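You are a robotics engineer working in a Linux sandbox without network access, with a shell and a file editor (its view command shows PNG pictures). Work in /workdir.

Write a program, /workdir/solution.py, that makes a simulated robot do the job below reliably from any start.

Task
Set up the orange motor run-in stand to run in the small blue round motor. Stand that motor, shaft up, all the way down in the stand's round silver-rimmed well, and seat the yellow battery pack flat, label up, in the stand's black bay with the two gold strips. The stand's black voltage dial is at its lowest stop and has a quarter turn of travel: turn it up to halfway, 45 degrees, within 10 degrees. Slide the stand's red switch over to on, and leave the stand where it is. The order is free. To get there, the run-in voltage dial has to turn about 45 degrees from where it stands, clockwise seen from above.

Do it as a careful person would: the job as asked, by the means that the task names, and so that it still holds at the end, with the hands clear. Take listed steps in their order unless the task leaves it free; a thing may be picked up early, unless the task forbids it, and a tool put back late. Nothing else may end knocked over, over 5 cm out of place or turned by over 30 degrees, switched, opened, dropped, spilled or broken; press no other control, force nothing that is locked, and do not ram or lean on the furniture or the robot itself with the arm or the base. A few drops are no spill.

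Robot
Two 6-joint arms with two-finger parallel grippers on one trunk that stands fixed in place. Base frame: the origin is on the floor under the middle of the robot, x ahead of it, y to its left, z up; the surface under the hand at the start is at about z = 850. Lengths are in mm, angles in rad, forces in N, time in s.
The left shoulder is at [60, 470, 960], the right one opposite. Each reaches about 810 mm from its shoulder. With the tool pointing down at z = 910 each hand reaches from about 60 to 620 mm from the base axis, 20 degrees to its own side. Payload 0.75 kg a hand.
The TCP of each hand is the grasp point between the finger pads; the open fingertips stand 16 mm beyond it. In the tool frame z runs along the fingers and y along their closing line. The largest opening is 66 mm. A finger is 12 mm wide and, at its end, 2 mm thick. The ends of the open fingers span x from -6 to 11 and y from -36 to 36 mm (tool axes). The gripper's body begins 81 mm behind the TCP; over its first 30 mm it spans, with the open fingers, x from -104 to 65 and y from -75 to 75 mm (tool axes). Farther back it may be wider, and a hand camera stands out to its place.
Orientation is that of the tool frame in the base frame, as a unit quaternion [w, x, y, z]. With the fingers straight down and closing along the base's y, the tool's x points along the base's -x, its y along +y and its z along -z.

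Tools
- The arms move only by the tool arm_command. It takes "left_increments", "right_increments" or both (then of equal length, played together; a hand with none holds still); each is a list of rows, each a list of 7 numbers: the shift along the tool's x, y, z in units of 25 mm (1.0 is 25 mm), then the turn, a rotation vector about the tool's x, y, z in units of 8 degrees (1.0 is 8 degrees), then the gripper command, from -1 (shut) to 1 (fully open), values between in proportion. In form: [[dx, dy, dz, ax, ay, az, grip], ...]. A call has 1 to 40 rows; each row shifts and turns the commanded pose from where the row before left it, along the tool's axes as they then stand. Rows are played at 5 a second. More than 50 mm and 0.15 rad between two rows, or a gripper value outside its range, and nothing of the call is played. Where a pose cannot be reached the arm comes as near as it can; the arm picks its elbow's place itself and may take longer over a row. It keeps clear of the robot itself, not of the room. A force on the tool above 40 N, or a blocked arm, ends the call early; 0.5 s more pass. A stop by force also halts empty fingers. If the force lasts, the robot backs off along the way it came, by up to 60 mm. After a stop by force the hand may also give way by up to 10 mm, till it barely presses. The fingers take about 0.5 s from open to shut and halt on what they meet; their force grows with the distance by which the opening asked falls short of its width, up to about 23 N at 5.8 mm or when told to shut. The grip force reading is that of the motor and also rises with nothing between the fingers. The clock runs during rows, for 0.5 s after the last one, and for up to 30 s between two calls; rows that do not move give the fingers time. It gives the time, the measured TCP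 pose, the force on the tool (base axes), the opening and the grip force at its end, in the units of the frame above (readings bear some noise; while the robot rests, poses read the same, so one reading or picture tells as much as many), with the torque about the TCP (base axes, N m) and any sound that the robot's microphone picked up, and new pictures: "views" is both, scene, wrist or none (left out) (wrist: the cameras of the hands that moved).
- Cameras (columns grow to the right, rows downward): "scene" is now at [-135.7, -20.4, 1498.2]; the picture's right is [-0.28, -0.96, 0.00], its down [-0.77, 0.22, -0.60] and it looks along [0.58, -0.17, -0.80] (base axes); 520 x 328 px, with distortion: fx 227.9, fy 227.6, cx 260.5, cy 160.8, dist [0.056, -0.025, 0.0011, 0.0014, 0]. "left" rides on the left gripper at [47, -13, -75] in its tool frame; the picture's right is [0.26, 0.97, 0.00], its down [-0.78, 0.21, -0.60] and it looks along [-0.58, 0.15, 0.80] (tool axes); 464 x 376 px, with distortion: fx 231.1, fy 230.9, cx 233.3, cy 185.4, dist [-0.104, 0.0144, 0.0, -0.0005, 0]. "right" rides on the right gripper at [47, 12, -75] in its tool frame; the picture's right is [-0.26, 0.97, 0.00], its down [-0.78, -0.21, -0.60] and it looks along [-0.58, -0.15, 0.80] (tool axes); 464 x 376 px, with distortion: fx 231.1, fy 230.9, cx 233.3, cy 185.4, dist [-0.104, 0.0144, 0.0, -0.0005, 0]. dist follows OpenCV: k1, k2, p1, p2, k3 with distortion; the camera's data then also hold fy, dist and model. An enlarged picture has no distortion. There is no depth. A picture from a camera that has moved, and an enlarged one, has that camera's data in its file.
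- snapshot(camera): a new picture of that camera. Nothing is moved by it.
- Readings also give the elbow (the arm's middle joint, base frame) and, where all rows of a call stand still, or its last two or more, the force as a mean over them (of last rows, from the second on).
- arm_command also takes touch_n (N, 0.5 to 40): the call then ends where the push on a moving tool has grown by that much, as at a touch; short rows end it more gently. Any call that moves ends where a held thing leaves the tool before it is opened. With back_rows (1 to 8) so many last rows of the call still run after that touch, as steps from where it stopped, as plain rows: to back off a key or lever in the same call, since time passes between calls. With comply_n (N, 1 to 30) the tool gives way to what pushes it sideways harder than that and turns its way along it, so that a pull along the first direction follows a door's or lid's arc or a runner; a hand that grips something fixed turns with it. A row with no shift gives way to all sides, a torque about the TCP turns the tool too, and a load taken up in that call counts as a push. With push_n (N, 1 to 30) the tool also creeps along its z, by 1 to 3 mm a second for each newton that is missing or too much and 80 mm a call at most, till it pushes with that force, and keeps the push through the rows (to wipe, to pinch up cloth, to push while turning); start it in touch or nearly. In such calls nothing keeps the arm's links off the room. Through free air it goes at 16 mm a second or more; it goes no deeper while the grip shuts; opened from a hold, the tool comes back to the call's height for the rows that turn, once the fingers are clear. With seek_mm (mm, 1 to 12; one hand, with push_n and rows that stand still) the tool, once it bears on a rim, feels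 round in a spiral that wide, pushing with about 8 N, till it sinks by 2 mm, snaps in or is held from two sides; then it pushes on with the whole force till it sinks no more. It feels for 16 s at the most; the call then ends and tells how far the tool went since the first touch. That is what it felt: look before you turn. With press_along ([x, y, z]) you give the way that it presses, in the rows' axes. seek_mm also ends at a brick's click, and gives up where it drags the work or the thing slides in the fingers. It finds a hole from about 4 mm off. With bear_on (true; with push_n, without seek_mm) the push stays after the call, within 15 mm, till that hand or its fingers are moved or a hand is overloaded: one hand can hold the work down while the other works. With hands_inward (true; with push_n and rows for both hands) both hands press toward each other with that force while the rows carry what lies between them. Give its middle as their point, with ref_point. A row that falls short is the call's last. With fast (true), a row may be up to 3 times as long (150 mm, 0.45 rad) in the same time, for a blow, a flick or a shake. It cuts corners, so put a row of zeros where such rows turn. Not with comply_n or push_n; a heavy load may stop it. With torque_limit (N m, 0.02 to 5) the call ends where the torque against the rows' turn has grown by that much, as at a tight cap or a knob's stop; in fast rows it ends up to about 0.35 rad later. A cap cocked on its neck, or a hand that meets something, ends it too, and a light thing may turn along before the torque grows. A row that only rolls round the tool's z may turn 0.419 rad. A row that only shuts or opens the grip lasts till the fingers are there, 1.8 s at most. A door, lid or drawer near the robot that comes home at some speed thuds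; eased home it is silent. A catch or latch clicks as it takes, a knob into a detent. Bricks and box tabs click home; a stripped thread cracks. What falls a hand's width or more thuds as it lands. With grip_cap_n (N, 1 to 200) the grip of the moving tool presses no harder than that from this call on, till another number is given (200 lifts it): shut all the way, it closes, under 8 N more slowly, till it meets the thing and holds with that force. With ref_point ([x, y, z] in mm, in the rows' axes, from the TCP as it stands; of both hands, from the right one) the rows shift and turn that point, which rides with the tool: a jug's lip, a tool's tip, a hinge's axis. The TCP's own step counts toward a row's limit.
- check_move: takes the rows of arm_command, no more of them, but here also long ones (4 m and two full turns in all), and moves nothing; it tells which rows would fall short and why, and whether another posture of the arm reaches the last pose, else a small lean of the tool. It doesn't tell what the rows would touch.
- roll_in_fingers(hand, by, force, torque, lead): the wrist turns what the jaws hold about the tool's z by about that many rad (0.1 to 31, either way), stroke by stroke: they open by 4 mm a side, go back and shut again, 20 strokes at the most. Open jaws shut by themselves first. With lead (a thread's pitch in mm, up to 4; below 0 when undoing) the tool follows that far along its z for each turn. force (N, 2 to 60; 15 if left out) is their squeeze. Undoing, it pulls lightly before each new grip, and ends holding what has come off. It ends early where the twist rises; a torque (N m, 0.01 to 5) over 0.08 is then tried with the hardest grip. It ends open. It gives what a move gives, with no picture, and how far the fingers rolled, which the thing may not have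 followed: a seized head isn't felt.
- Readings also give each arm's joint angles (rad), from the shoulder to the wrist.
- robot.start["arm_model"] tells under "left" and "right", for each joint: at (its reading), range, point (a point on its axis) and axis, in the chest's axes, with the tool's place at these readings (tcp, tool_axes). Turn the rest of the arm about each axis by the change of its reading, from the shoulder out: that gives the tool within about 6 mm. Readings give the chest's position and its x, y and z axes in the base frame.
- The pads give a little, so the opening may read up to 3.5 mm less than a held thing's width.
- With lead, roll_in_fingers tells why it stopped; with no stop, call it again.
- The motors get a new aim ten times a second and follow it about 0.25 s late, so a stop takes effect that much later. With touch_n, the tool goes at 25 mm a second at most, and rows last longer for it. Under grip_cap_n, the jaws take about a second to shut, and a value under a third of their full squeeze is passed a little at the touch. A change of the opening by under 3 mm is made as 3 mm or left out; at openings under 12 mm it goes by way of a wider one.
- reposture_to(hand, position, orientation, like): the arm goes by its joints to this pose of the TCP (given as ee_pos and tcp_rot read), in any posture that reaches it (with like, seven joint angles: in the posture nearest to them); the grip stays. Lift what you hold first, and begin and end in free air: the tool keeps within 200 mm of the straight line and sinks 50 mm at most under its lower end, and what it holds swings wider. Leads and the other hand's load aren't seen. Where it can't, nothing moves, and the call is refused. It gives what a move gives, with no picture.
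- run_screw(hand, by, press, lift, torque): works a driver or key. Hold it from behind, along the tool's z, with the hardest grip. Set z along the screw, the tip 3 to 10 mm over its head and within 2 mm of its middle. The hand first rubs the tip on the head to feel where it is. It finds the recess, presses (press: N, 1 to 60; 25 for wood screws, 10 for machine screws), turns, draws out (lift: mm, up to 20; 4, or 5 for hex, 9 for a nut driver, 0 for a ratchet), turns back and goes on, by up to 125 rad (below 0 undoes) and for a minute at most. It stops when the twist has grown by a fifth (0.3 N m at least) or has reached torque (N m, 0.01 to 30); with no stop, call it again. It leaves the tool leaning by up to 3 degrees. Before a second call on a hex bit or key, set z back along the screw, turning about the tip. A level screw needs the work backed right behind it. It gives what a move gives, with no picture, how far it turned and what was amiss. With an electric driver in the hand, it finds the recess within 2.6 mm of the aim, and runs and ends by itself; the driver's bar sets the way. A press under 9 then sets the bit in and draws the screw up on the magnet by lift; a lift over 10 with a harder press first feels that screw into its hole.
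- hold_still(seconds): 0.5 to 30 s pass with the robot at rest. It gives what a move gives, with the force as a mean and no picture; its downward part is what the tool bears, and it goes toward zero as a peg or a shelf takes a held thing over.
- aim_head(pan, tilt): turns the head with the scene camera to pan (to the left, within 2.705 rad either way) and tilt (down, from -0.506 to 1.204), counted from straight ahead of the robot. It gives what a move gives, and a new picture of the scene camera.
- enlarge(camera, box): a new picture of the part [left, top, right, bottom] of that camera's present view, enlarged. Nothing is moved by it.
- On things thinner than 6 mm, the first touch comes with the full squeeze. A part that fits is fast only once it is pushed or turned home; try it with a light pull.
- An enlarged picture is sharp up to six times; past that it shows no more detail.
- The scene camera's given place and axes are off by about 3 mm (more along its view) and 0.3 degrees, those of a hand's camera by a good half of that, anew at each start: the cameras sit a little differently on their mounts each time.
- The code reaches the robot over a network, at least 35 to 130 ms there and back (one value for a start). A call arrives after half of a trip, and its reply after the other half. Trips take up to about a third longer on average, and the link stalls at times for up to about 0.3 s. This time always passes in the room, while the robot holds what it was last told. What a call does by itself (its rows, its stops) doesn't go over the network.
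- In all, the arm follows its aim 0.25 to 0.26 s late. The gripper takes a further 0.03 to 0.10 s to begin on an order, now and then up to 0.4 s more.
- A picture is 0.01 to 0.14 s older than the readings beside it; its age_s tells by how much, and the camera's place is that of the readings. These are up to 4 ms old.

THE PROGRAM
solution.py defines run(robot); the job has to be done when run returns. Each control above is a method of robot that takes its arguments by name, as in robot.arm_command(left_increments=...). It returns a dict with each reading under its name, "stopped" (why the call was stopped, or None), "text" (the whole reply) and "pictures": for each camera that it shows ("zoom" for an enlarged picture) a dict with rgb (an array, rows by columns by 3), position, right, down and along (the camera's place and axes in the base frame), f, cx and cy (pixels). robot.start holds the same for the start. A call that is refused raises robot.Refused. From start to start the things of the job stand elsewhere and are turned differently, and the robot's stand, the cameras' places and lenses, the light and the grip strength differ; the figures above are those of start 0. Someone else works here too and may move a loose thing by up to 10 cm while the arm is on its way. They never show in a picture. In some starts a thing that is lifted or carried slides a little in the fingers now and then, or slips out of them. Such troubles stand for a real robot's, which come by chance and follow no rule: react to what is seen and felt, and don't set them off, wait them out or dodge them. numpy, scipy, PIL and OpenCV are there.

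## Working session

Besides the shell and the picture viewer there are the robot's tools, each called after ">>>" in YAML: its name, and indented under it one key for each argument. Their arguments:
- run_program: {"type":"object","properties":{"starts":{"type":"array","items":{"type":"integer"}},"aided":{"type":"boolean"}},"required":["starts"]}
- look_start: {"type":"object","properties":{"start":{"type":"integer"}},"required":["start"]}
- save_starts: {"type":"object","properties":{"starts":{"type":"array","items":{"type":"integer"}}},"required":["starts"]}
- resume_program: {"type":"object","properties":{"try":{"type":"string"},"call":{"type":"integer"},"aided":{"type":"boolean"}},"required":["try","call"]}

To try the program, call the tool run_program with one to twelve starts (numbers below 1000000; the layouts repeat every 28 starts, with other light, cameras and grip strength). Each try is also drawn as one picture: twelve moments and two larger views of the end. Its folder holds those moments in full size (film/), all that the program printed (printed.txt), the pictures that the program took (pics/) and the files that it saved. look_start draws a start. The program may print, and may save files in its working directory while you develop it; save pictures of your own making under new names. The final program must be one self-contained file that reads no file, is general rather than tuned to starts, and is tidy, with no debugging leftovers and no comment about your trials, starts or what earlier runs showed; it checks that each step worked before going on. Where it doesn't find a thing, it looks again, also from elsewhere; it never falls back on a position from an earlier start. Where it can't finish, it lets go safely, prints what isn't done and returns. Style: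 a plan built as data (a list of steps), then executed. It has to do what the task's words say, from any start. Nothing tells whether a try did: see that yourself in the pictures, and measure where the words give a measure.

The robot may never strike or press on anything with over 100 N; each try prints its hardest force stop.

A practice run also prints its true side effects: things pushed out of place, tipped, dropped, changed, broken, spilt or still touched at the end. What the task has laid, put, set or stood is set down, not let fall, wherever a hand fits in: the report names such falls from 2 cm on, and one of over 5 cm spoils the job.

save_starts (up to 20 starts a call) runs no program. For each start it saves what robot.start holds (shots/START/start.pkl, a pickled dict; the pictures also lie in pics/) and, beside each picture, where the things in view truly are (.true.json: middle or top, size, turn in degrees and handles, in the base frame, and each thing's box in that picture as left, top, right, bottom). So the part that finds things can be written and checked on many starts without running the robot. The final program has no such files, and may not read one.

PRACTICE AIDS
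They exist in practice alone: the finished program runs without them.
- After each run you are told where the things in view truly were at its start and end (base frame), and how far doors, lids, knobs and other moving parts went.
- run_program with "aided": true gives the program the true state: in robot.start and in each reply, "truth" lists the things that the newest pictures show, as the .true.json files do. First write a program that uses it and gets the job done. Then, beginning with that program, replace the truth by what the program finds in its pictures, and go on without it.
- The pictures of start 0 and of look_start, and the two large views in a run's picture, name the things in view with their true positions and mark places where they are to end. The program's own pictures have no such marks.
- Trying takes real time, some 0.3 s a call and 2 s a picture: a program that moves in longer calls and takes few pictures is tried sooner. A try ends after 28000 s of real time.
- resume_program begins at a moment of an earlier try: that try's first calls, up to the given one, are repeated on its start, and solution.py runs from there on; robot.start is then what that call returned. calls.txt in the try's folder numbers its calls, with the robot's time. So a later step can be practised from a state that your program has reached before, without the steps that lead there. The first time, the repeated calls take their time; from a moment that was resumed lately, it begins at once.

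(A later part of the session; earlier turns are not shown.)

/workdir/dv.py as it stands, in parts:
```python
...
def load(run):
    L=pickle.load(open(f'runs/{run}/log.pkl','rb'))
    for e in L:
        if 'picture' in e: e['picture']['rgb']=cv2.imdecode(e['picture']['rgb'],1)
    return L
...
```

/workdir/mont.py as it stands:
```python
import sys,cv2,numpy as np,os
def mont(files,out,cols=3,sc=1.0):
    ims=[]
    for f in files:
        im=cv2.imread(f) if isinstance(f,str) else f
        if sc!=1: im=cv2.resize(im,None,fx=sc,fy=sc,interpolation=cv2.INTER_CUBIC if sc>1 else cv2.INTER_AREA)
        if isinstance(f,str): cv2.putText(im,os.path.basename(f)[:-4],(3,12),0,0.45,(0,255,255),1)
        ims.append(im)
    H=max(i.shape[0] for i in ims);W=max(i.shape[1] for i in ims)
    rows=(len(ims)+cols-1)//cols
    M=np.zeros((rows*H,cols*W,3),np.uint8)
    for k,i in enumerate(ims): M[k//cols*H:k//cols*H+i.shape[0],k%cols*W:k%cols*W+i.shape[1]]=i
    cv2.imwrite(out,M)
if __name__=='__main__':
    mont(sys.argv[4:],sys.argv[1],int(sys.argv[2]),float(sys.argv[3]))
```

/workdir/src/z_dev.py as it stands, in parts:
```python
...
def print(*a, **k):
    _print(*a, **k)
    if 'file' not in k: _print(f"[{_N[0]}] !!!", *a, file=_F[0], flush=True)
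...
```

```bash
cd /workdir && cat src/d_job.py
```

```text
# ---------------------------------------------------------------- choosing how to hold and carry

LEANS = (-40, -35, -30, -20, -10, 0, 10, 20, 25, 30, 35, 40)
SLANTS = [np.eye(4)] + [turn(axis, angle) for axis in "xy" for angle in (-15, 15)]
RELAY_SPOTS = [(x, -112, 0) for x in (-100, -50, 0, 50, 100)] + [(x, y, 0) for x in (-135, 135) for y in (-55, 10)]
HOVER, CARRY_HEIGHT = 70.0, 95.0

# `grasp` is the tool's pose in the frame of the thing, and `width` that of the thing between the fingers.
Hold = namedtuple("Hold", "cost arm grasp width")
Carry = namedtuple("Carry", "cost hold goal")


class Planner:
    """Weighs tool poses by reach, view and room, given the stand's pose and points on everything in the way."""

    def __init__(self, arms, stand, obstacles):
        self.arms, self.stand, self.obstacles = arms, stand, obstacles

    def effort(self, arm, tool, opening, shut):
        if abs(tool[2, 1]) > 0.4 or tool[2, 2] > -0.5:
            return np.inf
        cost = ((np.degrees(np.arctan2(-tool[2, 0], -tool[2, 2])) - 18) / 22) ** 4
        cost += max(arm.strain(T) for T in (tool, tool @ shift(z=-HOVER), shift(z=55) @ tool))
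        if cost == np.inf:
            return cost
        if STAND.under(self.stand, tool[:3, 3], 10):
            cost += (np.degrees(angle_between(tool[:3, 1], -self.stand[:3, 0])) / 35) ** 2
        room = clearance(tool, opening, shut, self.obstacles)
        return np.inf if room < 2 else cost + (max(12 - room, 0) / 6) ** 2

    def holds(self, thing, T):
        """The ways to take a thing that rests at T, the easiest first. On the stand it may be taken higher up."""
        rest = thing.face_down(T)
        x, y, z = apply(rest, thing.grip_point)
        headings = range(0, 360, 90 if not thing.round else 15 if tilt(rest) < 1 else 180)
        holds = []
        for direction, lean, up in product(headings, LEANS, (0, 5) if STAND.under(self.stand, T[:3, 3], 20) else (0,)):
            grasp = inv(rest) @ shift(x, y, max(z, 12) + up) @ fingers_at(direction, lean)
            width = np.ptp(thing.solid @ grasp[:3, 1])
            holds += [Hold(self.effort(arm, T @ grasp, opening_for(width), width) + (width > 40) + up / 2,
                           arm, grasp, width) for arm in self.arms]
        return sorted((hold for hold in holds if hold.cost < np.inf), key=lambda hold: hold.cost)

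    def cheapest(self, holds, goals):
        """The easiest carry with one of the holds to one of the goals, which are pairs of a pose and a cost."""
        best = Carry(np.inf, None, None)
        for hold, (goal, cost) in product(holds, goals):
            if hold.cost + cost < best.cost:
                tool = shift(z=9 * STAND.under(self.stand, goal[:3, 3])) @ goal @ hold.grasp
                total = hold.cost + cost + self.effort(hold.arm, tool, opening_for(hold.width), hold.width)
                if total < best.cost:
                    best = Carry(total, hold, goal)
        return best

    def free_spots(self, more=()):
        spots = [shift(x, y, TABLE) for x, y, _ in [*apply(self.stand, RELAY_SPOTS), *more]]
        return [spot for spot in spots if norm(self.obstacles[:, :2] - spot[:2, 3], axis=1).min() > 42]

    def righting(self, thing, T, spots):
        """The easiest carry that leaves a thing more nearly upright. It may be let go aslant, to settle by itself."""
        rests = [slant @ face for face, slant in product(thing.faces, SLANTS) if tilt(face) < tilt(T) - 45]
        rests = [shift(z=-apply(rest, thing.solid)[:, 2].min()) @ rest for rest in rests]
        return self.cheapest(self.holds(thing, T), [(spot @ heading @ rest, tilt(rest) / 10)
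                                                    for spot, heading, rest in product(spots, HEADINGS[::2], rests)])

    def next_carry(self, thing, T):
        """Straight to the seat, or upright first, if that is easy; else to a spot on the table from where it is."""
        holds, spots = self.holds(thing, T), self.free_spots([T[:3, 3]])
        places = [spot @ heading @ thing.face_down(T) for spot, heading in product(spots, HEADINGS)]
        relays = []
        if tilt(T) < 40:
            seats = [self.stand @ thing.seat @ spin for spin in thing.spins]
            best = self.cheapest(holds, [(seat, 0) for seat in seats])
            if best.cost > 7:
                seating = [hold for seat in seats for hold in self.holds(thing, shift(z=9) @ seat)[:4]]
                relays = [(place, 5 + self.cheapest(seating, [(place, 0)]).cost) for place in places]
        else:
            best = self.righting(thing, T, spots)
            if best.cost == np.inf:
                relays = [(place, self.righting(thing, place, spots[:3]).cost) for place in places[:72:3]]
        best = min(best, self.cheapest(holds, sorted(relays, key=lambda relay: relay[1])), key=lambda carry: carry.cost)
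        if best.cost == np.inf:
            raise Trouble(f"no hand can take the {thing.name} as it lies")
        return best

    def hold_on_stand(self, point, directions, opening, sweep=0.0):
        """The easiest hold round a point of the stand that can also be turned by `sweep` about it."""
        holds = []
        for arm, direction, lean in product(self.arms, directions, range(15, 45, 5)):
            grasps = [shift(*point) @ fingers_at(direction + turned, lean) for turned in (0, sweep)]
            cost = sum(self.effort(arm, shift(z=9) @ self.stand @ grasp, opening, opening) for grasp in grasps)
            holds.append(Hold(cost, arm, grasps[0], opening))
        hold = min(holds, key=lambda hold: hold.cost)
        if hold.cost == np.inf:
            raise Trouble("no hand can get at that part of the stand")
        return hold


# ---------------------------------------------------------------- the job

class Job:
    def __init__(self, robot):
        self.robot = robot
        self.head = Camera(robot, "scene")
        self.arms = [Arm(robot, side) for side in ("left", "right")]
        self.stand = None
        self.seated = set()
        self.clutter = []

    # Finding things

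    def park(self, but=None):
        for arm in self.arms:
            if arm is not but:
                arm.park()

    def lookouts(self):
        """Yields cameras with a new picture of the table: the head turned a few ways, then each hand."""
        self.park()
        for pan, down in ((0.0, 0.9), (0.4, 0.8), (-0.4, 0.8)):
            self.head.look(self.robot.aim_head(pan=pan, tilt=down))
            yield self.head
        for arm in self.arms:
            x, y, _ = arm.points[1]
            arm.travel(shift(x + 370, y * 0.25, TABLE + 170) @ fingers_at(-50 * np.sign(y), 25), 170)
            arm.stand = None
            arm.look()
            yield arm
            arm.park()

    def within_reach(self, place):
        return any(place[0] > arm.points[1][0] and norm(place - arm.points[1]) < 760 for arm in self.arms)

    def sighting(self, camera, thing, place, half):
        """The best sighting of a thing in a close-up of a place, on the table or on top of the stand."""
        view = camera.close_up(place, half, thing)
        sightings = [Sighting(0.0, None)]
        for spot, pixels in view.patches(thing.colour, place[2], *thing.patch_area):
            if norm(spot - place) > 0.7 * half:
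                continue
            for level in (TABLE, TABLE + STAND.PLATE) if thing is not STAND else (TABLE,):
                spot = view.on_level(pixels.mean(0), level + thing.height / 2)[0]
                raised = level > TABLE
                if thing is STAND or raised == STAND.under(self.stand, spot, 20 if raised else -15):
                    sightings.append(recognise(view, thing, spot, pixels, level, camera.DOUBT))
        return best_of(sightings)

    def find_stand(self):
        for camera in self.lookouts():
            patches = camera.view.patches(STAND.colour, TABLE + STAND.PLATE, *STAND.patch_area)
            for place, _ in sorted(patches, key=lambda patch: np.ptp(patch[1], axis=0).max()):
                score, T = self.sighting(camera, STAND, place, 100) if self.within_reach(place) else (0.0, None)
                if score > 0.5:
                    self.stand = camera.stand = T
                    return camera
        raise Trouble("the stand wasn't found")

    def survey(self, camera, thing):
        """The best sighting of a loose thing on the table, and points on the other coloured things there."""
        views = [camera.close_up(self.stand[:3, 3] * [1, 0, 1] + [-20, y, 0], 210) for y in (230, -230)]
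        places = [place for view in views
                  for place, _ in view.patches(thing.colour, TABLE + thing.height / 2, *thing.patch_area)]
        places = [place for k, place in enumerate(places)
                  if self.within_reach(place) and all(norm(place - other) > 20 for other in places[:k])]
        best = Sighting(0.0, np.eye(4))
        for place in sorted(places, key=lambda place: STAND.under(self.stand, place, 10)):
            if best.score < 0.78:
                best = best_of([best, self.sighting(camera, thing, place, 60)])
        middle = apply(best.pose, (0, 0, thing.height / 2))
        return best, [point for view in views for _, pixels in view.patches("any", TABLE, 40, np.inf)
                      for point in view.on_level(pixels[::5], TABLE + 10) + (0, 0, 10)
                      if norm(point - middle) > thing.radius + 18 and not STAND.under(self.stand, point, 30)]

    def find(self, thing):
        """The pose of a loose thing. Unless it is seen clearly, it is also looked for from elsewhere."""
        surveys = []
        for camera in self.lookouts():
            surveys.append(self.survey(camera, thing))
            (score, T), self.clutter = max(surveys, key=lambda survey: survey[0].score)
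            if score > 0.6:
                break
        if score < 0.48:
            raise Trouble(f"the {thing.name} wasn't found")
        return T

    def planner(self):
        seated = [apply(self.stand @ thing.seat, thing.solid) for thing in self.seated]
        obstacles = np.vstack([apply(self.stand, STAND.surface), *seated, *self.clutter])
        return Planner(self.arms, self.stand, obstacles)

    def see_stand(self, camera, covers=()):
        """Finds the stand in the camera's latest picture, where `covers` hide some of it."""
        first = camera.stand is None
        guess = self.stand if first else camera.stand
        seated = [apply(guess @ thing.seat, thing.solid) for thing in self.seated]
        camera.view.blind = camera.blind() + seated + list(covers)
        camera.stand = track(camera.view, STAND, guess, (15, 15, 5, 5) if first else (3, 3, 1, 1))
        return camera.stand

    def see(self, camera, thing, guess, loose):
        """A loose thing's pose from a close-up."""
        view = camera.close_up(apply(guess, (0, 0, thing.height / 2)), thing.radius + 18, thing)
        return track(view, thing, guess, loose)

    def see_load(self, arm):
        """Looks at what the hand holds, which may have slid in the fingers; gives its pose."""
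        thing, hold = arm.load
        if arm.width < hold.width - 5:
            raise Trouble(f"the {thing.name} has slipped out of the fingers")
        arm.look()
        T = self.see(arm, thing, arm.tool @ inv(hold.grasp), (3, 3, 4, 4))
        arm.load = thing, hold._replace(grasp=inv(T) @ arm.tool)
        return T

    # Moving things

    def hover(self, arm, tool, opening):
        self.park(but=arm)
        arm.opening = opening
        arm.stand = None
        arm.travel(tool @ shift(z=-HOVER), CARRY_HEIGHT)
        arm.look()

    def close_in(self, arm, grasp, measure, tolerance):
        """Brings the tool to a grasp along its own axis; `measure` gives the frame of the grasp from a new look."""
        target = measure() @ grasp
        for gap in (36, 16, 5, 0):
            for _ in range(3):
                aim = target @ shift(z=-gap)
                arm.move(aim if apart(aim, arm.tool)[1] > 1.5 else pose(arm.tool[:3, :3], aim[:3, 3]), 7)
                arm.look()
                target = measure() @ grasp
                off = (inv(target) @ arm.tool)[:3, 3] + (0, 0, gap)
                miss = max(norm(off[:2]) - gap / 8, abs(off[2]) - gap / 3)
                if miss < tolerance:
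                    break
            if miss > tolerance + 3:
                raise Trouble("the hand doesn't settle where it should")

    def approach(self, thing):
        """Brings a hand over a thing; chooses anew while the hand's camera shows it to lie otherwise than thought."""
        T = self.find(thing)
        for _ in range(4):
            carry = self.planner().next_carry(thing, T)
            arm, expected = carry.hold.arm, T
            self.hover(arm, T @ carry.hold.grasp, opening_for(carry.hold.width))
            if STAND.under(self.stand, T[:3, 3], 10):
                self.see_stand(arm, [apply(T, thing.solid)])
            score, T = self.sighting(arm, thing, apply(T, (0, 0, thing.height / 2)), 70)
            if score < 0.4:
                raise Trouble(f"the {thing.name} is no longer where it was seen")
            T = thing.nearest_alike(self.see(arm, thing, T, (8, 8, 8, 15)), expected)
            distance, angle = apart(T, expected)
            if distance < 25 and angle < 14:
                return T, carry
        raise Trouble(f"it isn't clear how the {thing.name} lies")

    def pick(self, thing, T, hold):
        arm, seen = hold.arm, T

        def measure():
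            nonlocal seen
            seen = self.see(arm, thing, seen, (8, 8, 3, 6))
            if apart(seen, T)[1] > 20:
                raise Trouble(f"the {thing.name} no longer lies as it was seen")
            return seen

        self.close_in(arm, hold.grasp, measure, 2.0)
        grasp = inv(seen) @ arm.tool
        arm.grip(0)
        if abs(arm.width - hold.width + 1) > 4:
            raise Trouble(f"the fingers missed the {thing.name}")
        arm.load = thing, hold._replace(grasp=grasp @ shift(y=apply(inv(grasp), (0, 0, thing.height / 2))[1]))
        arm.move(shift(z=30) @ arm.tool, 6)
        self.see_load(arm)

    def offset(self, arm, goal):
        """The pose of the load in the frame of its goal on the stand."""
        T = self.see_load(arm)
        stand = self.see_stand(arm, [apply(T, arm.load[0].solid)])
        return inv(stand @ goal) @ T

    def steer(self, arm, goal, off, height):
        """Moves the load from an offset to a height over its goal and gives the new offset."""
        thing, hold = arm.load
        straight = apart(off, np.eye(4))[1] < (1.5 if height > thing.seat_depth + 10 else 3.5)
        target = arm.stand @ goal @ pose(off[:3, :3] if straight else None, (0, 0, height)) @ hold.grasp
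        if arm.strain(target) == np.inf or target[2, 2] > -0.5:
            raise Trouble(f"the {thing.name} has turned too far in the fingers")
        arm.move(target, 4)
        return self.offset(arm, goal)

    def insert(self, arm, goal):
        """Lowers the load into its seat in short downward strokes, which the arm follows best."""
        thing, hold = arm.load
        rim = thing.seat_depth
        arm.stand = None
        arm.travel(self.stand @ goal @ shift(z=rim + 40) @ hold.grasp, CARRY_HEIGHT)
        off = self.offset(arm, goal)
        for attempt in range(5):
            off = self.steer(arm, goal, off, rim + 23)
            for gap in (15, 9, 4, 1.5):
                if off[2, 3] > rim + gap + 1.5:
                    off = self.steer(arm, goal, off, rim + gap)
                if rim - 1.5 < off[2, 3] < rim + 6.5 and norm(off[:2, 3]) < thing.play + 0.2 * attempt:
                    off = self.steer(arm, goal, off, rim - 4)
                    break
            if off[2, 3] < rim - 1.5:
                return self.seat(arm, goal, off)
        raise Trouble(f"the {thing.name} doesn't go into its seat")

    def seat(self, arm, goal, off):
        """Lets the load down in its seat as far as the fingertips stay clear of the rim, and lets go."""
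        for _ in range(2):
            thing, hold = arm.load
            fingertips = apply(hold.grasp, box(0, 0, 6, 0, 16))[:, 2].min()
            lowest = max(thing.seat_depth + 3 - fingertips, 0)
            if off[2, 3] > lowest + 2:
                off = self.steer(arm, goal, off, lowest)
        arm.open_up(by=5)
        arm.move(shift(z=6) @ arm.tool, 4)
        self.release(arm)

    def put_down(self, arm, goal):
        arm.travel(shift(z=12) @ goal @ arm.load[1].grasp, CARRY_HEIGHT)
        arm.lower(24)
        self.release(arm)

    def release(self, arm):
        arm.open_up()
        arm.move(arm.tool @ shift(z=-HOVER), 7)

    def let_go(self):
        """After trouble: what is still held is set down on the table, and the hands draw back."""
        for arm in self.arms:
            if arm.load and arm.width > arm.load[1].width - 5:
                planner = self.planner()
                goals = [(shift(z=20) @ spot @ heading, 0) for spot in planner.free_spots() for heading in HEADINGS]
                _, hold, goal = planner.cheapest([arm.load[1]], goals)
                if hold:
                    arm.travel(goal @ hold.grasp, CARRY_HEIGHT)
                arm.lower(arm.tool[2, 3] - TABLE)
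            if not arm.parked:
                arm.open_up()
                arm.park()
        self.stand = None

    # The steps; each gives the arm whose camera is left looking at the result

    def install(self, thing):
        self.seated.discard(thing)
        for _ in range(5):
            T, (_, hold, goal) = self.approach(thing)
            arm = hold.arm
            if arm.stand is None or not thing.is_seated(arm.stand, T):
                self.pick(thing, T, hold)
                if not STAND.under(self.stand, goal[:3, 3]):
                    self.put_down(arm, goal)
                    continue
                self.insert(arm, inv(self.stand) @ goal)
            self.seated.add(thing)
            return arm
        raise Trouble(f"the {thing.name} didn't get to its seat")

    def set_dial(self):
        hold = self.planner().hold_on_stand((*STAND.DIAL, 38.5), range(45, 181, 15), 44, -45)
        arm = hold.arm
        self.hover(arm, self.stand @ hold.grasp, hold.width)
        self.see_stand(arm)
        for _ in range(3):
            way = STAND.HALFWAY - self.pointer(arm)
            if abs(way) < 3:
                break
            grasp = shift(*STAND.DIAL) @ turn("z", -22.5 - way / 2) @ inv(shift(*STAND.DIAL)) @ hold.grasp
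            self.close_in(arm, grasp, lambda: self.see_stand(arm), 1.6)
            arm.grip(0, 14)
            if arm.width < 15:
                raise Trouble("the fingers missed the dial")
            pivot, start = arm.stand @ shift(*STAND.DIAL), arm.tool
            arm.follow(lambda share: pivot @ turn("z", share * way) @ inv(pivot) @ start, 9)
            self.release(arm)
            arm.look()
            self.see_stand(arm)
        return arm

    def switch_on(self):
        """The open fingers are centred just past the on position; as they shut, one of them slides the switch."""
        x, y = STAND.SWITCH
        hold = self.planner().hold_on_stand((x + STAND.TRAVEL, y, 35.5), [90], 36)
        arm = hold.arm
        self.hover(arm, self.stand @ hold.grasp, hold.width)
        self.see_stand(arm)
        for beyond in (1.0, 2.5, 4.0):
            if self.slider(arm) > STAND.TRAVEL - 0.9:
                break
            self.close_in(arm, shift(beyond) @ hold.grasp, lambda: self.see_stand(arm), 1.4)
            arm.grip(0, 14)
            self.release(arm)
            arm.look()
            self.see_stand(arm)
        return arm

    # The checks; each needs the stand's pose from the camera's latest picture

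    def pointer(self, camera):
        return STAND.pointer(camera.close_up(apply(camera.stand, (*STAND.DIAL, 42)), 30), camera.stand)

    def slider(self, camera):
        return STAND.slider(camera.close_up(apply(camera.stand, (*STAND.SWITCH, 30)), 30), camera.stand)

    def is_seated(self, camera, thing):
        return thing.is_seated(camera.stand, self.see(camera, thing, camera.stand @ thing.seat, (1.5, 8, 6, 15)))

    def dial_is_halfway(self, camera):
        return abs(self.pointer(camera) - STAND.HALFWAY) < 7

    def switch_is_on(self, camera):
        return self.slider(camera) > STAND.TRAVEL - 1.5


# ---------------------------------------------------------------- the plan

Step = namedtuple("Step", "goal do check arguments", defaults=((),))

PLAN = [
    Step("the battery pack lies in the bay", Job.install, Job.is_seated, (PACK,)),
    Step("the motor stands in the well", Job.install, Job.is_seated, (MOTOR,)),
    Step("the dial is at halfway", Job.set_dial, Job.dial_is_halfway),
    Step("the switch is on", Job.switch_on, Job.switch_is_on),
]
TRIES = 6


def carry_out(job, step):
    """Does a step and tells whether the hand's camera confirms it; after trouble it lets go and begins anew."""
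    for _ in range(TRIES):
        try:
            if job.stand is None:
                job.find_stand()
            arm = step.do(job, *step.arguments)
            arm.look()
            job.see_stand(arm)
            if step.check(job, arm, *step.arguments):
                return True
            raise Trouble("the check failed")
        except (Trouble, job.robot.Refused) as trouble:
            print(f"Trouble before {step.goal}: {trouble}")
        try:
            job.let_go()
        except (Trouble, job.robot.Refused) as trouble:
            print(f"Trouble in letting go: {trouble}")
    return False


def in_doubt(job):
    """The steps that can't be seen to hold with the hands clear."""
    doubtful, camera = [], None
    for step in PLAN:
        try:
            camera = camera or job.find_stand()
            if not step.check(job, camera, *step.arguments):
                doubtful.append(step)
        except (Trouble, job.robot.Refused):
            doubtful.append(step)
    return doubtful


def run(robot):
    job = Job(robot)
    for step in PLAN:
        carry_out(job, step)
    undone = [step for step in in_doubt(job) if not carry_out(job, step)]
    try:
        job.park()
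    except (Trouble, robot.Refused) as trouble:
        print(f"Trouble in drawing back: {trouble}")
    for step in PLAN:
        print(f"{'Not done' if step in undone else 'Done'}: {step.goal}.")
```

```bash
cd /workdir && cat src/z_dev.py build.sh dv.py q7.py sm.py; head -80 runs/016_start24/dev.txt
```

```text
# ======== development only
import pickle as _pk, os as _os, time as _time
np.set_printoptions(precision=1, suppress=True, linewidth=200)
_LOG = []; _N = [0]; _last = {}; _F = [None]
def _p(*a):
    print(*a, file=_F[0], flush=True)
def heading(T): return np.degrees(np.arctan2(T[1, 0], T[0, 0]))
def _d(T):
    return f"{T[:3,3]} rv{np.degrees(rotation_vector(T))}"
class _Robot:
    def __init__(s, r): s._r = r; s.start = r.start; s.Refused = r.Refused; s.n = 0
    def __getattr__(s, k):
        def f(**kw):
            s.n += 1; _N[0] = s.n
            r = getattr(s._r, k)(**kw); _last['r'] = {**_last.get('r', {}), **r}
            if r.get('stopped'): _p(f"[{s.n}] STOPPED", r['stopped'])
            for line in r['text'].split('\n'):
                if 'sound' in line or 'hear' in line or 'short' in line: _p(f"[{s.n}] TEXT", line)
            return r
        return f
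_vinit = View.__init__
def _vi(s, picture, gains=None, blind=()):
    _vinit(s, picture, gains, blind); s.picture = picture; s.n = _N[0]
View.__init__ = _vi
def _rec(kind, view, **kw):
    pic = dict(view.picture); pic['rgb'] = cv2.imencode('.png', pic['rgb'])[1]
    _LOG.append(dict(kind=kind, n=view.n, picture=pic, gains=view.gains, blind=list(view.blind), truth=_last['r'].get('truth'), **kw))
_shares = []
def _closely(th):
    old = th.closely
    def f(*a):
        T, sh = old(*a); _shares.append(round(sh, 2)); return T, sh
    th.closely = f
for _th in (STAND, MOTOR, PACK): _closely(_th)
_track = track
def track(view, thing, guess, loose):
    _shares.clear(); T = None
    try:
        T = _track(view, thing, guess, loose); return T
    finally:
        _rec('track', view, thing=thing.name, guess=guess, loose=loose, T=T)
        _p(f"[{view.n}]   track {thing.name[:7]}", _shares if len(_shares) < 4 else f"max {max(_shares)} of {len(_shares)}", 'FAIL' if T is None else f"{T[:3,3]} tilt {tilt(T):.1f} hd {heading(T):.1f} d {T[:3,3]-guess[:3,3]}")
_recog = recognise
def recognise(view, thing, *a):
    s, T = _recog(view, thing, *a); _rec('recognise', view, thing=thing.name, T=T, score=s, args=a)
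    _p(f"[{view.n}]   recognise {thing.name} {s:.2f} {T[:3,3]} tilt {tilt(T):.0f} hd {heading(T):.0f}"); return Sighting(s, T)
_follow = Arm.follow
def _fo(s, path, pace):
    A = s.tool; B = path(1.0); _follow(s, path, pace); r = _last['r']
    _p(f"[{_N[0]}] t{r['t']:.0f} {s.name[0]} move {B[:3,3]-A[:3,3]} {apart(A,B)[1]:.1f}deg err {s.tool[:3,3]-B[:3,3]} {apart(s.tool,B)[1]:.1f}deg F {np.array(r[s.name+'_force']).round()} w {s.width}")
    _LOG.append(dict(kind='move', n=_N[0], side=s.name, q0=s.joints(A), want=s.joints(B), q=s.joints(s.tool), aim=s.joints(s.aim), tool=s.tool, force=r[s.name+'_force']))
Arm.follow = _fo
def _wrap(cls, name, show):
    old = getattr(cls, name)
    def f(s, *a, **k):
        out = old(s, *a, **k); _p(f"[{_N[0]}] {name}", show(s, out, *a)); return out
    setattr(cls, name, f)
def _hd(T): return f"hd {heading(T @ turn('z', -90)) + 0:.0f}" if 0 else f"hd {np.degrees(np.arctan2(-T[0,1], T[1,1])):.0f} lean {np.degrees(np.arctan2(-T[2,0], -T[2,2])):.0f}"
_wrap(Arm, 'grip', lambda s, o, *a: f"{a} w {s.width} f {_last['r'][s.name+'_grip_force']} F {_last['r'][s.name+'_force']}")
_wrap(Job, 'offset', lambda s, o, *a: _d(o) + " in hand " + str(inv(a[0].load[1].grasp)[:3,3]))
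_wrap(Job, 'pointer', lambda s, o, *a: round(o, 1))
_wrap(Job, 'slider', lambda s, o, *a: round(o, 1))
_wrap(Planner, 'next_carry', lambda s, o, th, T: f"{o.cost:.1f} {o.hold.arm.name} {_hd(T @ o.hold.grasp)} -> {o.goal[:3,3]} {_hd(o.goal @ o.hold.grasp)} w {o.hold.width:.0f}")
_wrap(Planner, 'hold_on_stand', lambda s, o, *a: f"{o.cost:.1f} {o.arm.name} {_hd(s.stand @ o.grasp)}")
_see = Job.see
def _se(s, camera, thing, guess, loose):
    T = _see(s, camera, thing, guess, loose); _LOG[-1]['stand'] = camera.stand; _LOG[-1]['tool'] = getattr(camera, 'tool', None)
    if loose[0] == 1.5: _p("    seated?", camera.name, _d(inv(camera.stand @ thing.seat) @ T))
    return T
Job.see = _se
_run = run; _print = print
def print(*a, **k):
    _print(*a, **k)
    if 'file' not in k: _print(f"[{_N[0]}] !!!", *a, file=_F[0], flush=True)
def run(robot):
    _F[0] = open('dev.txt', 'w'); t0 = _time.process_time()
    try: _run(_Robot(robot))
    finally:
        _print('calls', _N[0], 't', _last['r']['t'], 'cpu', round(_time.process_time() - t0)); _pk.dump(_LOG, open('log.pkl', 'wb'))

# forced drops, to practise the recoveries
DROPS = [[('bat','half',0,0,10,('x',35)),('mot','half',0,0,0,('y',-45))],[('bat','here',0,0,25,('x',-50)),('mot','here',0,0,0,('x',40))],[('bat','here',0,0,35,('y',-55)),('mot','here',0,0,0,('y',-50))]]
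_travel = Arm.travel; _todo = []
def _tr(s, target, height):
    if s.load and _todo and _todo[0][0] == s.load[0].name[:3]:
        name, where, dx, dy, dz, tip = _todo.pop(0); thing = s.load[0]
        if where == 'here': target = s.tool
        elif where == 'half': target = between(s.tool, target, 0.5)
        T = shift(dx, dy, dz) @ target
        c = shift(*(T @ inv(s.load[1].grasp))[:3, 3]); T = c @ pose(about(T[:3, 1] if tip[0] == 'y' else np.cross(T[:3, 1], [0, 0, 1]) / norm(np.cross(T[:3, 1], [0, 0, 1])), np.radians(tip[1]))) @ inv(c) @ T
        _travel(s, T, height if where != 'here' else 0); s.grip(s.width + 14); s.grip(0)
        raise Trouble(f'FORCED DROP {name} {where} {dx} {dy} {dz} {tip}')
    _travel(s, target, height)
Arm.travel = _tr
_run2 = run
def run(robot):
    if DROPS:
        k = int(round(sum(robot.start['left_ee_pos']) * 10))
        _todo.extend(DROPS[k % len(DROPS)])
    _run2(robot)
cd /workdir
cat src/a_vision.py src/b_models.py src/c_arm.py src/d_job.py > lib.py
if [ "$1" = final ]; then cp lib.py solution.py; else cat lib.py src/z_dev.py > solution.py; fi
python3 -c "import solution"
import json,pickle,glob,os
from lib import *
from mont import mont
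np.set_printoptions(precision=2,suppress=True,linewidth=200)
def heading(T): return np.degrees(np.arctan2(T[1, 0], T[0, 0]))
def pic(run,name):
    p=json.load(open(f'runs/{run}/pics/{name}.json')); p['rgb']=cv2.imread(f'runs/{run}/pics/{name}.png')[...,::-1].copy(); return p
def load(run):
    L=pickle.load(open(f'runs/{run}/log.pkl','rb'))
    for e in L:
        if 'picture' in e: e['picture']['rgb']=cv2.imdecode(e['picture']['rgb'],1)
    return L
def view_of(e): return View(e['picture'],e['gains'],e['blind'])
TH={t.name:t for t in (STAND,MOTOR,PACK)}
def overlay(rgb,view,T,edges,k=2,crop=None,gamma=0.7,blind=True):
    im=(255*(rgb[...,::-1]/255.)**gamma).astype(np.uint8); im=cv2.resize(im,None,fx=k,fy=k,interpolation=cv2.INTER_CUBIC)
    P=lambda q:tuple(np.round((np.clip(q,-2000,2000)+.5)*k-.5).astype(int).tolist())
    if blind:
      for s in view.blind:
        o=view.outline(s); o=np.vstack([np.linspace(a,b,8) for a,b in zip(o,np.roll(o,-1,0))])
        cv2.polylines(im,[np.array([P(q) for q in view.project(o)])],True,(255,0,255),1)
    if T is not None:
      for e in edges(apply(inv(T),view.T[:3,3])):
        for q in edge_points(view,T,e,3)[1]: cv2.circle(im,P(q),1,(0,255,0),-1)
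    if crop is not None: im=im[crop[1]*k:crop[3]*k,crop[0]*k:crop[2]*k]
    return im
from dv import *
import sys
ims=[]
for spec in sys.argv[2:]:
    run,ns=spec.split(':'); L=load(run)
    for n in map(int,ns.split(',')):
        e=next(e for e in L if e.get('n')==n and 'picture' in e); v=view_of(e); th=TH[e['thing']]
        im=overlay(e['picture']['rgb'],v,e['T'],th.edges,1,gamma=1.0); cv2.putText(im,spec[:12]+' '+str(n),(5,20),0,0.6,(0,0,255),2)
        m=np.repeat(v.mask(th.colour)[...,None],3,2).astype(np.uint8)*120
        if 'args' in e: px=e['args'][1]; m[px[:,1],px[:,0]]=255
        ims+=[im,m]; print(spec,n,e['gains'],e.get('score'))
mont(ims,'v/a.png',int(sys.argv[1]),0.7)
import sys,glob,re,pickle,numpy as np
for run in sorted(sum([glob.glob('runs/'+g+'*') for g in sys.argv[1:]],[])):
    t=open(run+'/dev.txt').read().split('\n')
    sh={}
    for l in t:
        m=re.search(r'track (\w+) (?:\[([^\]]*)\]|max ([\d.]+))',l)
        if m: sh.setdefault(m[1][:3],[]).append(max(map(float,(m[2] or m[3]).replace('np.float64','').replace('(','').replace(')','').split(','))))
    rec={}
    for l in t:
        m=re.search(r'recognise (\w+)\D* ([\d.]+)',l)
        if m: rec.setdefault(m[1][0],[]).append(m[2][2:])
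    offs=[];cur=[]
    for l in t:
        m=re.search(r'offset \[([^\]]*)\]',l)
        if m: cur.append([float(x) for x in m[1].split()])
        elif ' grip ' in l and cur: offs.append('%d:%.1f,%.1f,%.1f'%(len(cur),*cur[-1])); cur=[]
    print(run[5:],'min',{k:min(v) for k,v in sh.items()},' '.join(k+':'+','.join(v) for k,v in rec.items()),'| ins',*offs)
    for l in t:
        if ('!!!' in l and 'Done' not in l) or 'STOPPED' in l or ('TEXT' in l and 'click' not in l): print('     ',l[:170])
[1] t4 l move [-51.  325.5  -5.4] 29.9deg err [-1.8  0.6  1.3] 1.1deg F [ 9. -5.  5.] w 65.9
[2] t7 r move [ -37.4 -285.4   -5.9] 30.0deg err [-1.6 -1.   1.4] 1.3deg F [8. 5. 7.] w 65.9
[4]   recognise stand 0.91 [405.7 -49.5 850. ] tilt 0 hd -90
[8]   recognise battery pack 0.88 [445.9 138.2 850. ] tilt 0 hd -30
[8] next_carry 3.7 left hd 60 lean 20 -> [419.6   0.6 878. ] hd 0 lean 20 w 30
[9] t17 l move [ 203.8 -285.7 -157.3] 91.6deg err [-5.4 -6.  -8.8] 1.1deg F [-14.  19.  -5.] w 56.0
[11]   recognise battery pack 0.70 [443.1 139.3 853.5] tilt 3 hd -28
[12]   track battery [0.82] [443.6 140.1 852.2] tilt 3.1 hd -28.2 d [ 0.5  0.8 -1.3]
[13]   track battery [0.83] [443.6 140.1 852.2] tilt 3.0 hd -28.3 d [-0.  -0.   0.1]
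[14] t20 l move [  7.6  15.  -26.2] 3.6deg err [-0.6 -0.1 -1.3] 0.4deg F [  7. -11.   1.] w 56.0
[16]   track battery max 0.79 of 4 [443.8 138.9 851.9] tilt 3.2 hd -28.4 d [ 0.2 -1.2 -0.4]
[17] t22 l move [  4.5   5.7 -17.5] 0.0deg err [-0.3 -0.8  5.2] 0.6deg F [ 7. -9.  3.] w 56.0
[19]   track battery max 0.79 of 4 [443.4 138.3 852.1] tilt 3.2 hd -28.5 d [-0.4 -0.6  0.3]
[20] t24 l move [  2.    4.  -15.1] 0.0deg err [ 0.  -0.3  3.5] 0.4deg F [ 4. -6.  4.] w 56.0
[22]   track battery max 0.73 of 4 [443.4 138.1 851.8] tilt 3.3 hd -28.4 d [ 0.  -0.2 -0.3]
[23] t26 l move [ 1.1  1.7 -8.4] 0.0deg err [0.5 0.1 3.3] 0.4deg F [ 2. -5.  5.] w 56.0
[25]   track battery max 0.71 of 4 [443.2 137.7 852. ] tilt 3.2 hd -28.3 d [-0.2 -0.4  0.1]
[26] t27 l move [-0.7 -0.5 -3.2] 0.0deg err [0.5 0.5 1.7] 0.2deg F [ 3. -2.  5.] w 56.0
[28]   track battery max 0.7 of 4 [443.3 137.7 851.8] tilt 3.3 hd -28.2 d [ 0.1 -0.  -0.2]
[29] grip (0,) w 28.8 f 32.6 F [2.2, -4.4, 7.8]
[30] t31 l move [ 0.  0. 30.] 0.0deg err [-0.7  1.2 -5.6] 0.5deg F [ 1.  0. -9.] w 28.8
[32]   track battery max 0.7 of 4 [443.  139.1 876.4] tilt 3.3 hd -28.6 d [-0.2 -0.2  1. ]
[34] t48 l move [-17.1   9.4  15.8] 50.0deg err [ 1.2 -0.9  5. ] 0.9deg F [  7. -13.  -7.] w 28.8
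[35] grip (42.8,) w 42.8 f 0.1 F [5.8, -8.8, -5.7]
[36] grip (0,) w 0.0 f 25.9 F [7.0, -12.4, -5.7]
[36] !!! Trouble before the battery pack lies in the bay: FORCED DROP bat here 0 0 25 ('x', -50)
[37] grip (26.0,) w 26.0 f 0.1 F [5.1, -5.7, -5.8]
[38] TEXT left hand out of reach, approached as far as the arm can: row 2 (row 2: joint 6 at its end (1 is at the shoulder); short by 13.0 mm and 0.017 rad)
[38] t54 l move [ 0.   0.  51.6] 0.0deg err [ -0.6   0.7 -42.7] 0.5deg F [ 2.  0. -9.] w 26.0
[40] t68 l move [-193.2  255.7  168.7] 113.6deg err [-25.7 -12.9  -9.9] 16.5deg F [ 8. -3.  6.] w 26.0
[42]   recognise stand 0.90 [405.7 -49.5 850. ] tilt 0 hd -90
[46]   recognise battery pack 0.87 [442.6 143.1 850. ] tilt 0 hd -18
[46] next_carry 4.1 left hd 72 lean 20 -> [419.6   0.6 878. ] hd 0 lean 20 w 30
[47] t79 l move [ 229.4 -269.7 -146.1] 115.2deg err [ -6.3 -13.9 -30.6] 3.4deg F [-12.  17.  -2.] w 56.0
[49] !!! Trouble before the battery pack lies in the bay: the battery pack is no longer where it was seen
[50] grip (82.0,) w 65.9 f 0.1 F [-15.7, 19.5, -1.7]
[51] t83 l move [ 0.   0.  60.2] 0.0deg err [ -8.    7.4 -23.9] 2.5deg F [ 1. -0. -8.] w 65.9
[52] t89 l move [-189.4  289.4  149.9] 106.4deg err [-7.6  9.5 36.1] 5.9deg F [ 7. -5.  6.] w 65.9
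[54]   recognise stand 0.91 [405.7 -49.5 850. ] tilt 0 hd -90
[58]   recognise battery pack 0.88 [442.6 143.1 850. ] tilt 0 hd -18
[58] next_carry 4.1 left hd 72 lean 20 -> [419.6   0.6 878. ] hd 0 lean 20 w 30
[59] t99 l move [ 211.3 -292.1 -192.1] 106.1deg err [ -2.6 -15.  -28. ] 2.4deg F [-15.  21.  -3.] w 56.0
[61] !!! Trouble before the battery pack lies in the bay: the battery pack is no longer where it was seen
[62] grip (82.0,) w 65.9 f 0.0 F [-14.9, 19.6, -3.1]
[63] t103 l move [ 0.   0.  57.9] 0.0deg err [ -9.1   7.3 -24.3] 2.4deg F [ 5. -5. -7.] w 65.9
[64] t108 l move [-192.   290.6  150.3] 105.6deg err [-5.2 10.7 41.8] 6.0deg F [ 8. -4.  6.] w 65.9
[66]   recognise stand 0.91 [405.7 -49.5 850. ] tilt 0 hd -90
[70]   recognise battery pack 0.87 [442.6 143.1 850. ] tilt 0 hd -19
[70] next_carry 4.1 left hd 71 lean 20 -> [419.6   0.6 878. ] hd 0 lean 20 w 30
[71] t119 l move [ 208.9 -293.3 -197.8] 106.3deg err [ -6.1 -19.3 -30. ] 2.3deg F [-16.  22.  -4.] w 56.0
[73] !!! Trouble before the battery pack lies in the bay: the battery pack is no longer where it was seen
[74] grip (82.0,) w 65.9 f 0.1 F [-15.6, 20.4, -3.3]
[75] t122 l move [ 0.   0.  59.9] 0.0deg err [ -8.3   6.6 -24.3] 2.3deg F [ 2. -1. -8.] w 65.9
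[76] t128 l move [-189.3  295.5  150.3] 105.1deg err [-5.9 10.  40.2] 6.0deg F [ 8. -5.  7.] w 65.9
[78]   recognise stand 0.91 [405.7 -49.5 850. ] tilt 0 hd -90
[82]   recognise battery pack 0.87 [442.5 143.1 850. ] tilt 0 hd -18
[82] next_carry 4.1 left hd 72 lean 20 -> [419.6   0.6 878. ] hd 0 lean 20 w 30
[83] t139 l move [ 209.6 -292.6 -196.2] 106.3deg err [ -2.7 -15.2 -28.7] 2.5deg F [-16.  21.  -3.] w 56.0
[85] !!! Trouble before the battery pack lies in the bay: the battery pack is no longer where it was seen
[86] grip (82.0,) w 65.9 f 0.0 F [-16.0, 20.8, -2.2]
[87] t142 l move [ 0.   0.  58.9] 0.0deg err [ -8.5   7.1 -23.8] 2.4deg F [ 2. -1. -8.] w 65.9
[88] t148 l move [-192.4  291.2  149.8] 105.5deg err [-5.7  9.9 40.4] 5.9deg F [ 8. -5.  7.] w 65.9
[90]   recognise stand 0.91 [405.7 -49.5 850. ] tilt 0 hd -90
[94]   recognise battery pack 0.87 [442.6 143.1 850. ] tilt 0 hd -19
[94] next_carry 4.1 left hd 71 lean 20 -> [419.6   0.6 878. ] hd 0 lean 20 w 30
[95] t158 l move [ 209.4 -292.5 -196.4] 106.3deg err [ -3.7 -16.6 -29.7] 2.5deg F [-17.  21.  -3.] w 56.0
[97] !!! Trouble before the battery pack lies in the bay: the battery pack is no longer where it was seen
[98] grip (82.0,) w 65.9 f 0.1 F [-15.0, 19.2, -2.2]
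[99] t162 l move [ 0.   0.  59.3] 0.0deg err [ -9.7   7.5 -24.5] 2.7deg F [ 1. -1. -8.] w 65.9
[100] t168 l move [-190.4  292.   150.5] 105.2deg err [-5.8  8.8 42.1] 6.1deg F [ 7. -4.  7.] w 65.9
[102]   recognise stand 0.91 [405.7 -49.5 850. ] tilt 0 hd -90
[106]   recognise motor 0.92 [ 298.7 -157.5  850. ] tilt 0 hd -9
[106] next_carry 0.2 right hd 81 lean 25 -> [425.8 -97.4 876. ] hd 0 lean 25 w 24
[107] t176 r move [  64.7  209.1 -153.5] 55.6deg err [-4.6  3.8 -6.6] 1.8deg F [3. 0. 6.] w 50.0
[109]   recognise motor 0.98 [ 290.1 -163.5  848.7] tilt 1 hd -10
[110]   track motor [1.0] [ 290.  -163.6  848.7] tilt 1.9 hd -10.2 d [-0.1 -0.2 -0. ]
[111]   track motor [1.0] [ 290.1 -163.6  848.8] tilt 1.9 hd -10.2 d [0. 0. 0.]
[112] t179 r move [  0.1   5.3 -25. ] 1.6deg err [0.6 0.6 1.2] 0.4deg F [2. 1. 7.] w 50.0
[114]   track motor [1.0] [ 290.4 -163.3  848.6] tilt 1.9 hd -10.3 d [ 0.3  0.3 -0.1]
[115] t181 r move [  0.7   7.6 -19.7] 0.0deg err [-0.7  0.1 -0. ] 0.2deg F [2. 0. 6.] w 50.0
```

```bash
cd /workdir && ls runs/016_start24 | head; sed -n 30,50p runs/016_start24/calls.txt | cut -c1-260; python3 - <<'E'
from dv import *
L=load('016_start24')
for e in L:
    if e['kind']=='move' and 28<e['n']<65 and e['side']=='left': print(e['n'],'q0',e['q0'],'want',e['want'],'q',e['q'],'aim',e['aim'])
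import pickle
s=pickle.load(open('shots/24/start.pkl','rb'))
print(s['arm_model']['left']['range'])
E
```

```text
calls.txt
dev.txt
film
film.png
log.pkl
pics
printed.txt
solution.py
30 30.8 s arm_command
31 30.9 s snapshot
32 31.0 s enlarge
33 39.9 s arm_command
34 48.5 s arm_command
35 50.1 s arm_command
36 51.7 s arm_command
37 53.3 s arm_command
38 54.3 s arm_command
39 63.0 s arm_command
40 68.5 s arm_command
41 69.6 s aim_head
42 69.8 s enlarge
43 71.9 s aim_head
44 72.0 s enlarge
45 72.1 s enlarge
46 72.2 s enlarge
47 79.1 s arm_command
48 79.2 s snapshot
49 79.3 s enlarge
50 80.9 s arm_command
30 q0 [ 0.87  0.71  1.16 -0.38  1.42  2.04] want [ 0.87  0.68  1.11 -0.38  1.49  2.01] q [ 0.87  0.68  1.12 -0.38  1.48  2.02] aim [ 0.87  0.66  1.11 -0.38  1.49  2.01]
34 q0 [ 0.87  0.68  1.12 -0.38  1.48  2.02] want [ 1.02  0.33  1.93 -1.32  0.81 -3.03] q [ 1.02  0.32  1.93 -1.32  0.82 -3.02] aim [ 1.02  0.3   1.93 -1.33  0.82 -3.04]
38 q0 [ 1.02  0.32  1.93 -1.32  0.81 -3.04] want [ 1.02  0.22  1.87 -1.19  0.86  3.05] q [ 1.03  0.3   1.92 -1.3   0.83 -3.06] aim [ 1.02  0.2   1.86 -1.18  0.87  3.03]
40 q0 [ 1.03  0.3   1.92 -1.3   0.83 -3.06] want [ 0.39 -0.57  1.95  0.    1.76 -0.13] q [ 0.37 -0.73  2.08  0.13  1.65 -0.36] aim [ 0.39 -0.67  1.89  0.12  1.8  -0.32]
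47 q0 [ 0.37 -0.73  2.08  0.13  1.65 -0.36] want [ 0.87  0.74  0.85 -0.3   1.73  2.1 ] q [ 0.9   0.82  0.83 -0.3   1.72  2.19] aim [ 0.9   0.84  0.66 -0.32  1.87  2.14]
51 q0 [ 0.9   0.82  0.82 -0.3   1.72  2.19] want [ 0.9   0.83  0.59 -0.32  1.92  2.12] q [ 0.9   0.8   0.74 -0.3   1.85  2.15] aim [ 0.9   0.85  0.43 -0.33  2.08  2.07]
52 q0 [ 0.9   0.8   0.74 -0.3   1.85  2.15] want [ 0.39 -0.57  1.95  0.    1.76 -0.13] q [ 0.37 -0.62  1.86 -0.01  1.83 -0.23] aim [ 0.39 -0.55  1.64 -0.02  1.98 -0.22]
59 q0 [ 0.37 -0.62  1.86 -0.01  1.83 -0.23] want [ 0.87  0.74  0.85 -0.3   1.73  2.1 ] q [ 0.89  0.83  0.8  -0.3   1.73  2.17] aim [ 0.89  0.85  0.63 -0.32  1.88  2.12]
63 q0 [ 0.89  0.83  0.79 -0.3   1.73  2.16] want [ 0.89  0.86  0.55 -0.32  1.94  2.1 ] q [ 0.9   0.81  0.72 -0.3   1.86  2.14] aim [ 0.89  0.88  0.38 -0.34  2.1   2.04]
64 q0 [ 0.9   0.81  0.72 -0.3   1.86  2.14] want [ 0.39 -0.57  1.95  0.    1.76 -0.13] q [ 0.36 -0.6   1.83 -0.01  1.84 -0.24] aim [ 0.39 -0.53  1.62 -0.03  2.   -0.23]
[[-3.05433, 3.05433], [-1.81514, 1.22173], [0.0, 0.0], [0.03491, 3.10669], [-3.05433, 3.05433], [-1.8326, 2.19911], [-3.05433, 3.05433]]
```

```bash
cd /workdir && grep -n -B14 -A6 "STOPPED" runs/016_start21/dev.txt | cut -c1-220 | head -70; grep -h STOPPED runs/01[2-6]*/dev.txt | cut -c1-200; grep -h "out of reach" runs/0*/dev.txt | cut -c1-160 | head
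```

```text
8-[12]   track battery max 0.79 of 4 [279.4 102.8 845.7] tilt 3.3 hd -151.5 d [ 1.2 -0.7 -1.9]
9-[13]   track battery [0.82] [279.2 102.9 845.8] tilt 3.6 hd -151.4 d [-0.1  0.1  0.2]
10-[14] t18 l move [ 11.4  -6.  -30.8] 3.1deg err [ 0.5 -2.6  0.6] 0.5deg F [ 1. -0.  6.] w 56.1
11-[16]   track battery max 0.8 of 4 [278.1 101.4 846.4] tilt 3.1 hd -151.8 d [-1.2 -1.5  0.5]
12-[17] t20 l move [  0.9  -0.7 -19.8] 0.0deg err [-0.3 -0.3  1.7] 0.2deg F [ 2. -3.  6.] w 56.1
13-[19]   track battery [0.81] [277.7 100.6 845.7] tilt 2.8 hd -152.0 d [-0.3 -0.8 -0.7]
14-[20] t21 l move [  1.3  -1.5 -13.2] 0.0deg err [-0.3 -0.5 -0.5] 0.1deg F [ 1. -3.  5.] w 56.1
15-[22]   track battery max 0.78 of 4 [276.9 100.1 845.6] tilt 2.7 hd -152.0 d [-0.9 -0.5 -0.1]
16-[23] t23 l move [ 0.2 -0.6 -4.6] 0.0deg err [ 0.1  0.4 -1. ] 0.2deg F [ 2. -4.  6.] w 56.1
17-[25]   track battery max 0.77 of 4 [276.5  99.9 845.7] tilt 2.7 hd -152.1 d [-0.3 -0.2  0.1]
18-[26] grip (0,) w 29.1 f 25.5 F [2.2, -4.6, 7.8]
19-[27] t27 l move [ 0.  0. 30.] 0.0deg err [-0.4  0.1 -1.9] 0.6deg F [-2.  3. -8.] w 28.8
20-[29]   track battery max 0.77 of 4 [277.2 100.9 862.1] tilt 4.8 hd -151.2 d [  0.5   0.3 -11.3]
21-[30] t29 l move [ 0.   0.  47.4] 0.0deg err [-0.3 -0.3 -0.7] 0.4deg F [ -1.   1. -10.] w 28.8
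22:[31] STOPPED stopped in row 3 (left hand): the held thing left the tool; the commanded pose is now the measured one
23-[31] !!! Trouble before the battery pack lies in the bay: the left arm was stopped: stopped in row 3 (left hand): the held thing left the tool; the commanded pose is now the measured one
24-[32] grip (26.0,) w 26.0 f 0.0 F [-0.7, -1.2, -0.7]
25-[33] t33 l move [ 0.   0.  29.2] 0.0deg err [-0.8  0.6 -2.5] 0.3deg F [-0.  1. -8.] w 26.0
26-[34] t37 l move [-47.6 298.4 128.5] 37.3deg err [-1.7  2.8  3.2] 1.2deg F [ 6. -4.  3.] w 26.0
27-[36]   recognise stand 0.95 [452.1 -48.6 850. ] tilt 0 hd -90
28-[40]   recognise battery pack 0.95 [272.  106.5 850. ] tilt 0 hd -151
--
135-[167] t179 r move [ 149.   143.1 -156.5] 24.2deg err [ 0.3  1.3 -6. ] 1.3deg F [1. 0. 7.] w 49.9
136-[168] t180 r move [-0.3 -1.3 -3.4] 1.3deg err [-0.5  1.   1.9] 0.4deg F [12.  9.  0.] w 49.9
137-[170]   recognise motor 0.98 [ 433.2 -231.9  861.7] tilt 90 hd 53
138-[171]   track motor [1.0] [ 433.2 -231.8  861.9] tilt 90.0 hd 118.1 d [0.  0.1 0.2]
139-[172]   track motor [1.0] [ 433.2 -231.8  861.9] tilt 90.0 hd 118.5 d [ 0.  0. -0.]
140-[173] t183 r move [ 13.9   7.1 -33.1] 2.1deg err [-1.9  1.1 -3.2] 0.4deg F [-9. -7.  2.] w 49.9
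141-[175]   track motor [1.0] [ 433.3 -231.2  861.8] tilt 90.2 hd 123.2 d [ 0.   0.6 -0. ]
142-[176] t185 r move [  9.7   2.9 -15. ] 0.0deg err [-0.2  0.6  0.5] 0.3deg F [-9. -6.  2.] w 49.9
143-[178]   track motor [1.0] [ 433.1 -230.8  861.5] tilt 90.1 hd 121.8 d [-0.2  0.4 -0.4]
144-[179] t186 r move [  4.3   1.6 -10.8] 0.0deg err [1.2 0.  0.3] 0.3deg F [-8. -7.  3.] w 49.9
145-[181]   track motor [1.0] [ 432.6 -230.7  861.5] tilt 90.1 hd 120.2 d [-0.4  0.1  0.1]
146-[182] t188 r move [ 0.3  1.  -4.7] 0.0deg err [0.2 0.8 0.4] 0.4deg F [3. 0. 6.] w 49.9
147-[184]   track motor [0.99] [ 432.9 -230.6  861.2] tilt 90.1 hd 123.2 d [ 0.3  0.1 -0.3]
148-[185] grip (0,) w 23.6 f 24.7 F [1.6, 1.0, 9.9]
149:[186] STOPPED stopped in row 5 (right hand): the held thing left the tool; the commanded pose is now the measured one
150-[186] !!! Trouble before the motor stands in the well: the right arm was stopped: stopped in row 5 (right hand): the held thing left the tool; the commanded pose is now the measured one
151-[187] grip (26.0,) w 26.0 f 0.0 F [1.2, -0.7, 1.3]
152-[188] t196 r move [ 0.   0.  74.9] 0.0deg err [-1.1  0.4 -2.5] 0.5deg F [ 1.  2. -8.] w 26.0
153-[189] t199 r move [-174.7 -156.4  128.5] 25.1deg err [-1.  -1.7  2.2] 1.1deg F [ 2.  2. -7.] w 26.0
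154-[191]   recognise stand 0.89 [452.1 -48.8 850. ] tilt 0 hd -90
155-[196]   recognise motor 0.98 [ 430.9 -231.7  862.2] tilt 90 hd -162
[80] STOPPED stopped in row 6 (right hand): the held thing left the tool; the commanded pose is now the measured one
[80] STOPPED stopped in row 6 (right hand): the held thing left the tool; the commanded pose is now the measured one
[131] STOPPED stopped in row 6 (right hand): the held thing left the tool; the commanded pose is now the measured one
[31] STOPPED stopped in row 3 (left hand): the held thing left the tool; the commanded pose is now the measured one
[186] STOPPED stopped in row 5 (right hand): the held thing left the tool; the commanded pose is now the measured one
[38] TEXT left hand out of reach, approached as far as the arm can: row 2 (row 2: joint 6 at its end (1 is at the shoulder); short by 13.0 mm and 0.017 rad)
```

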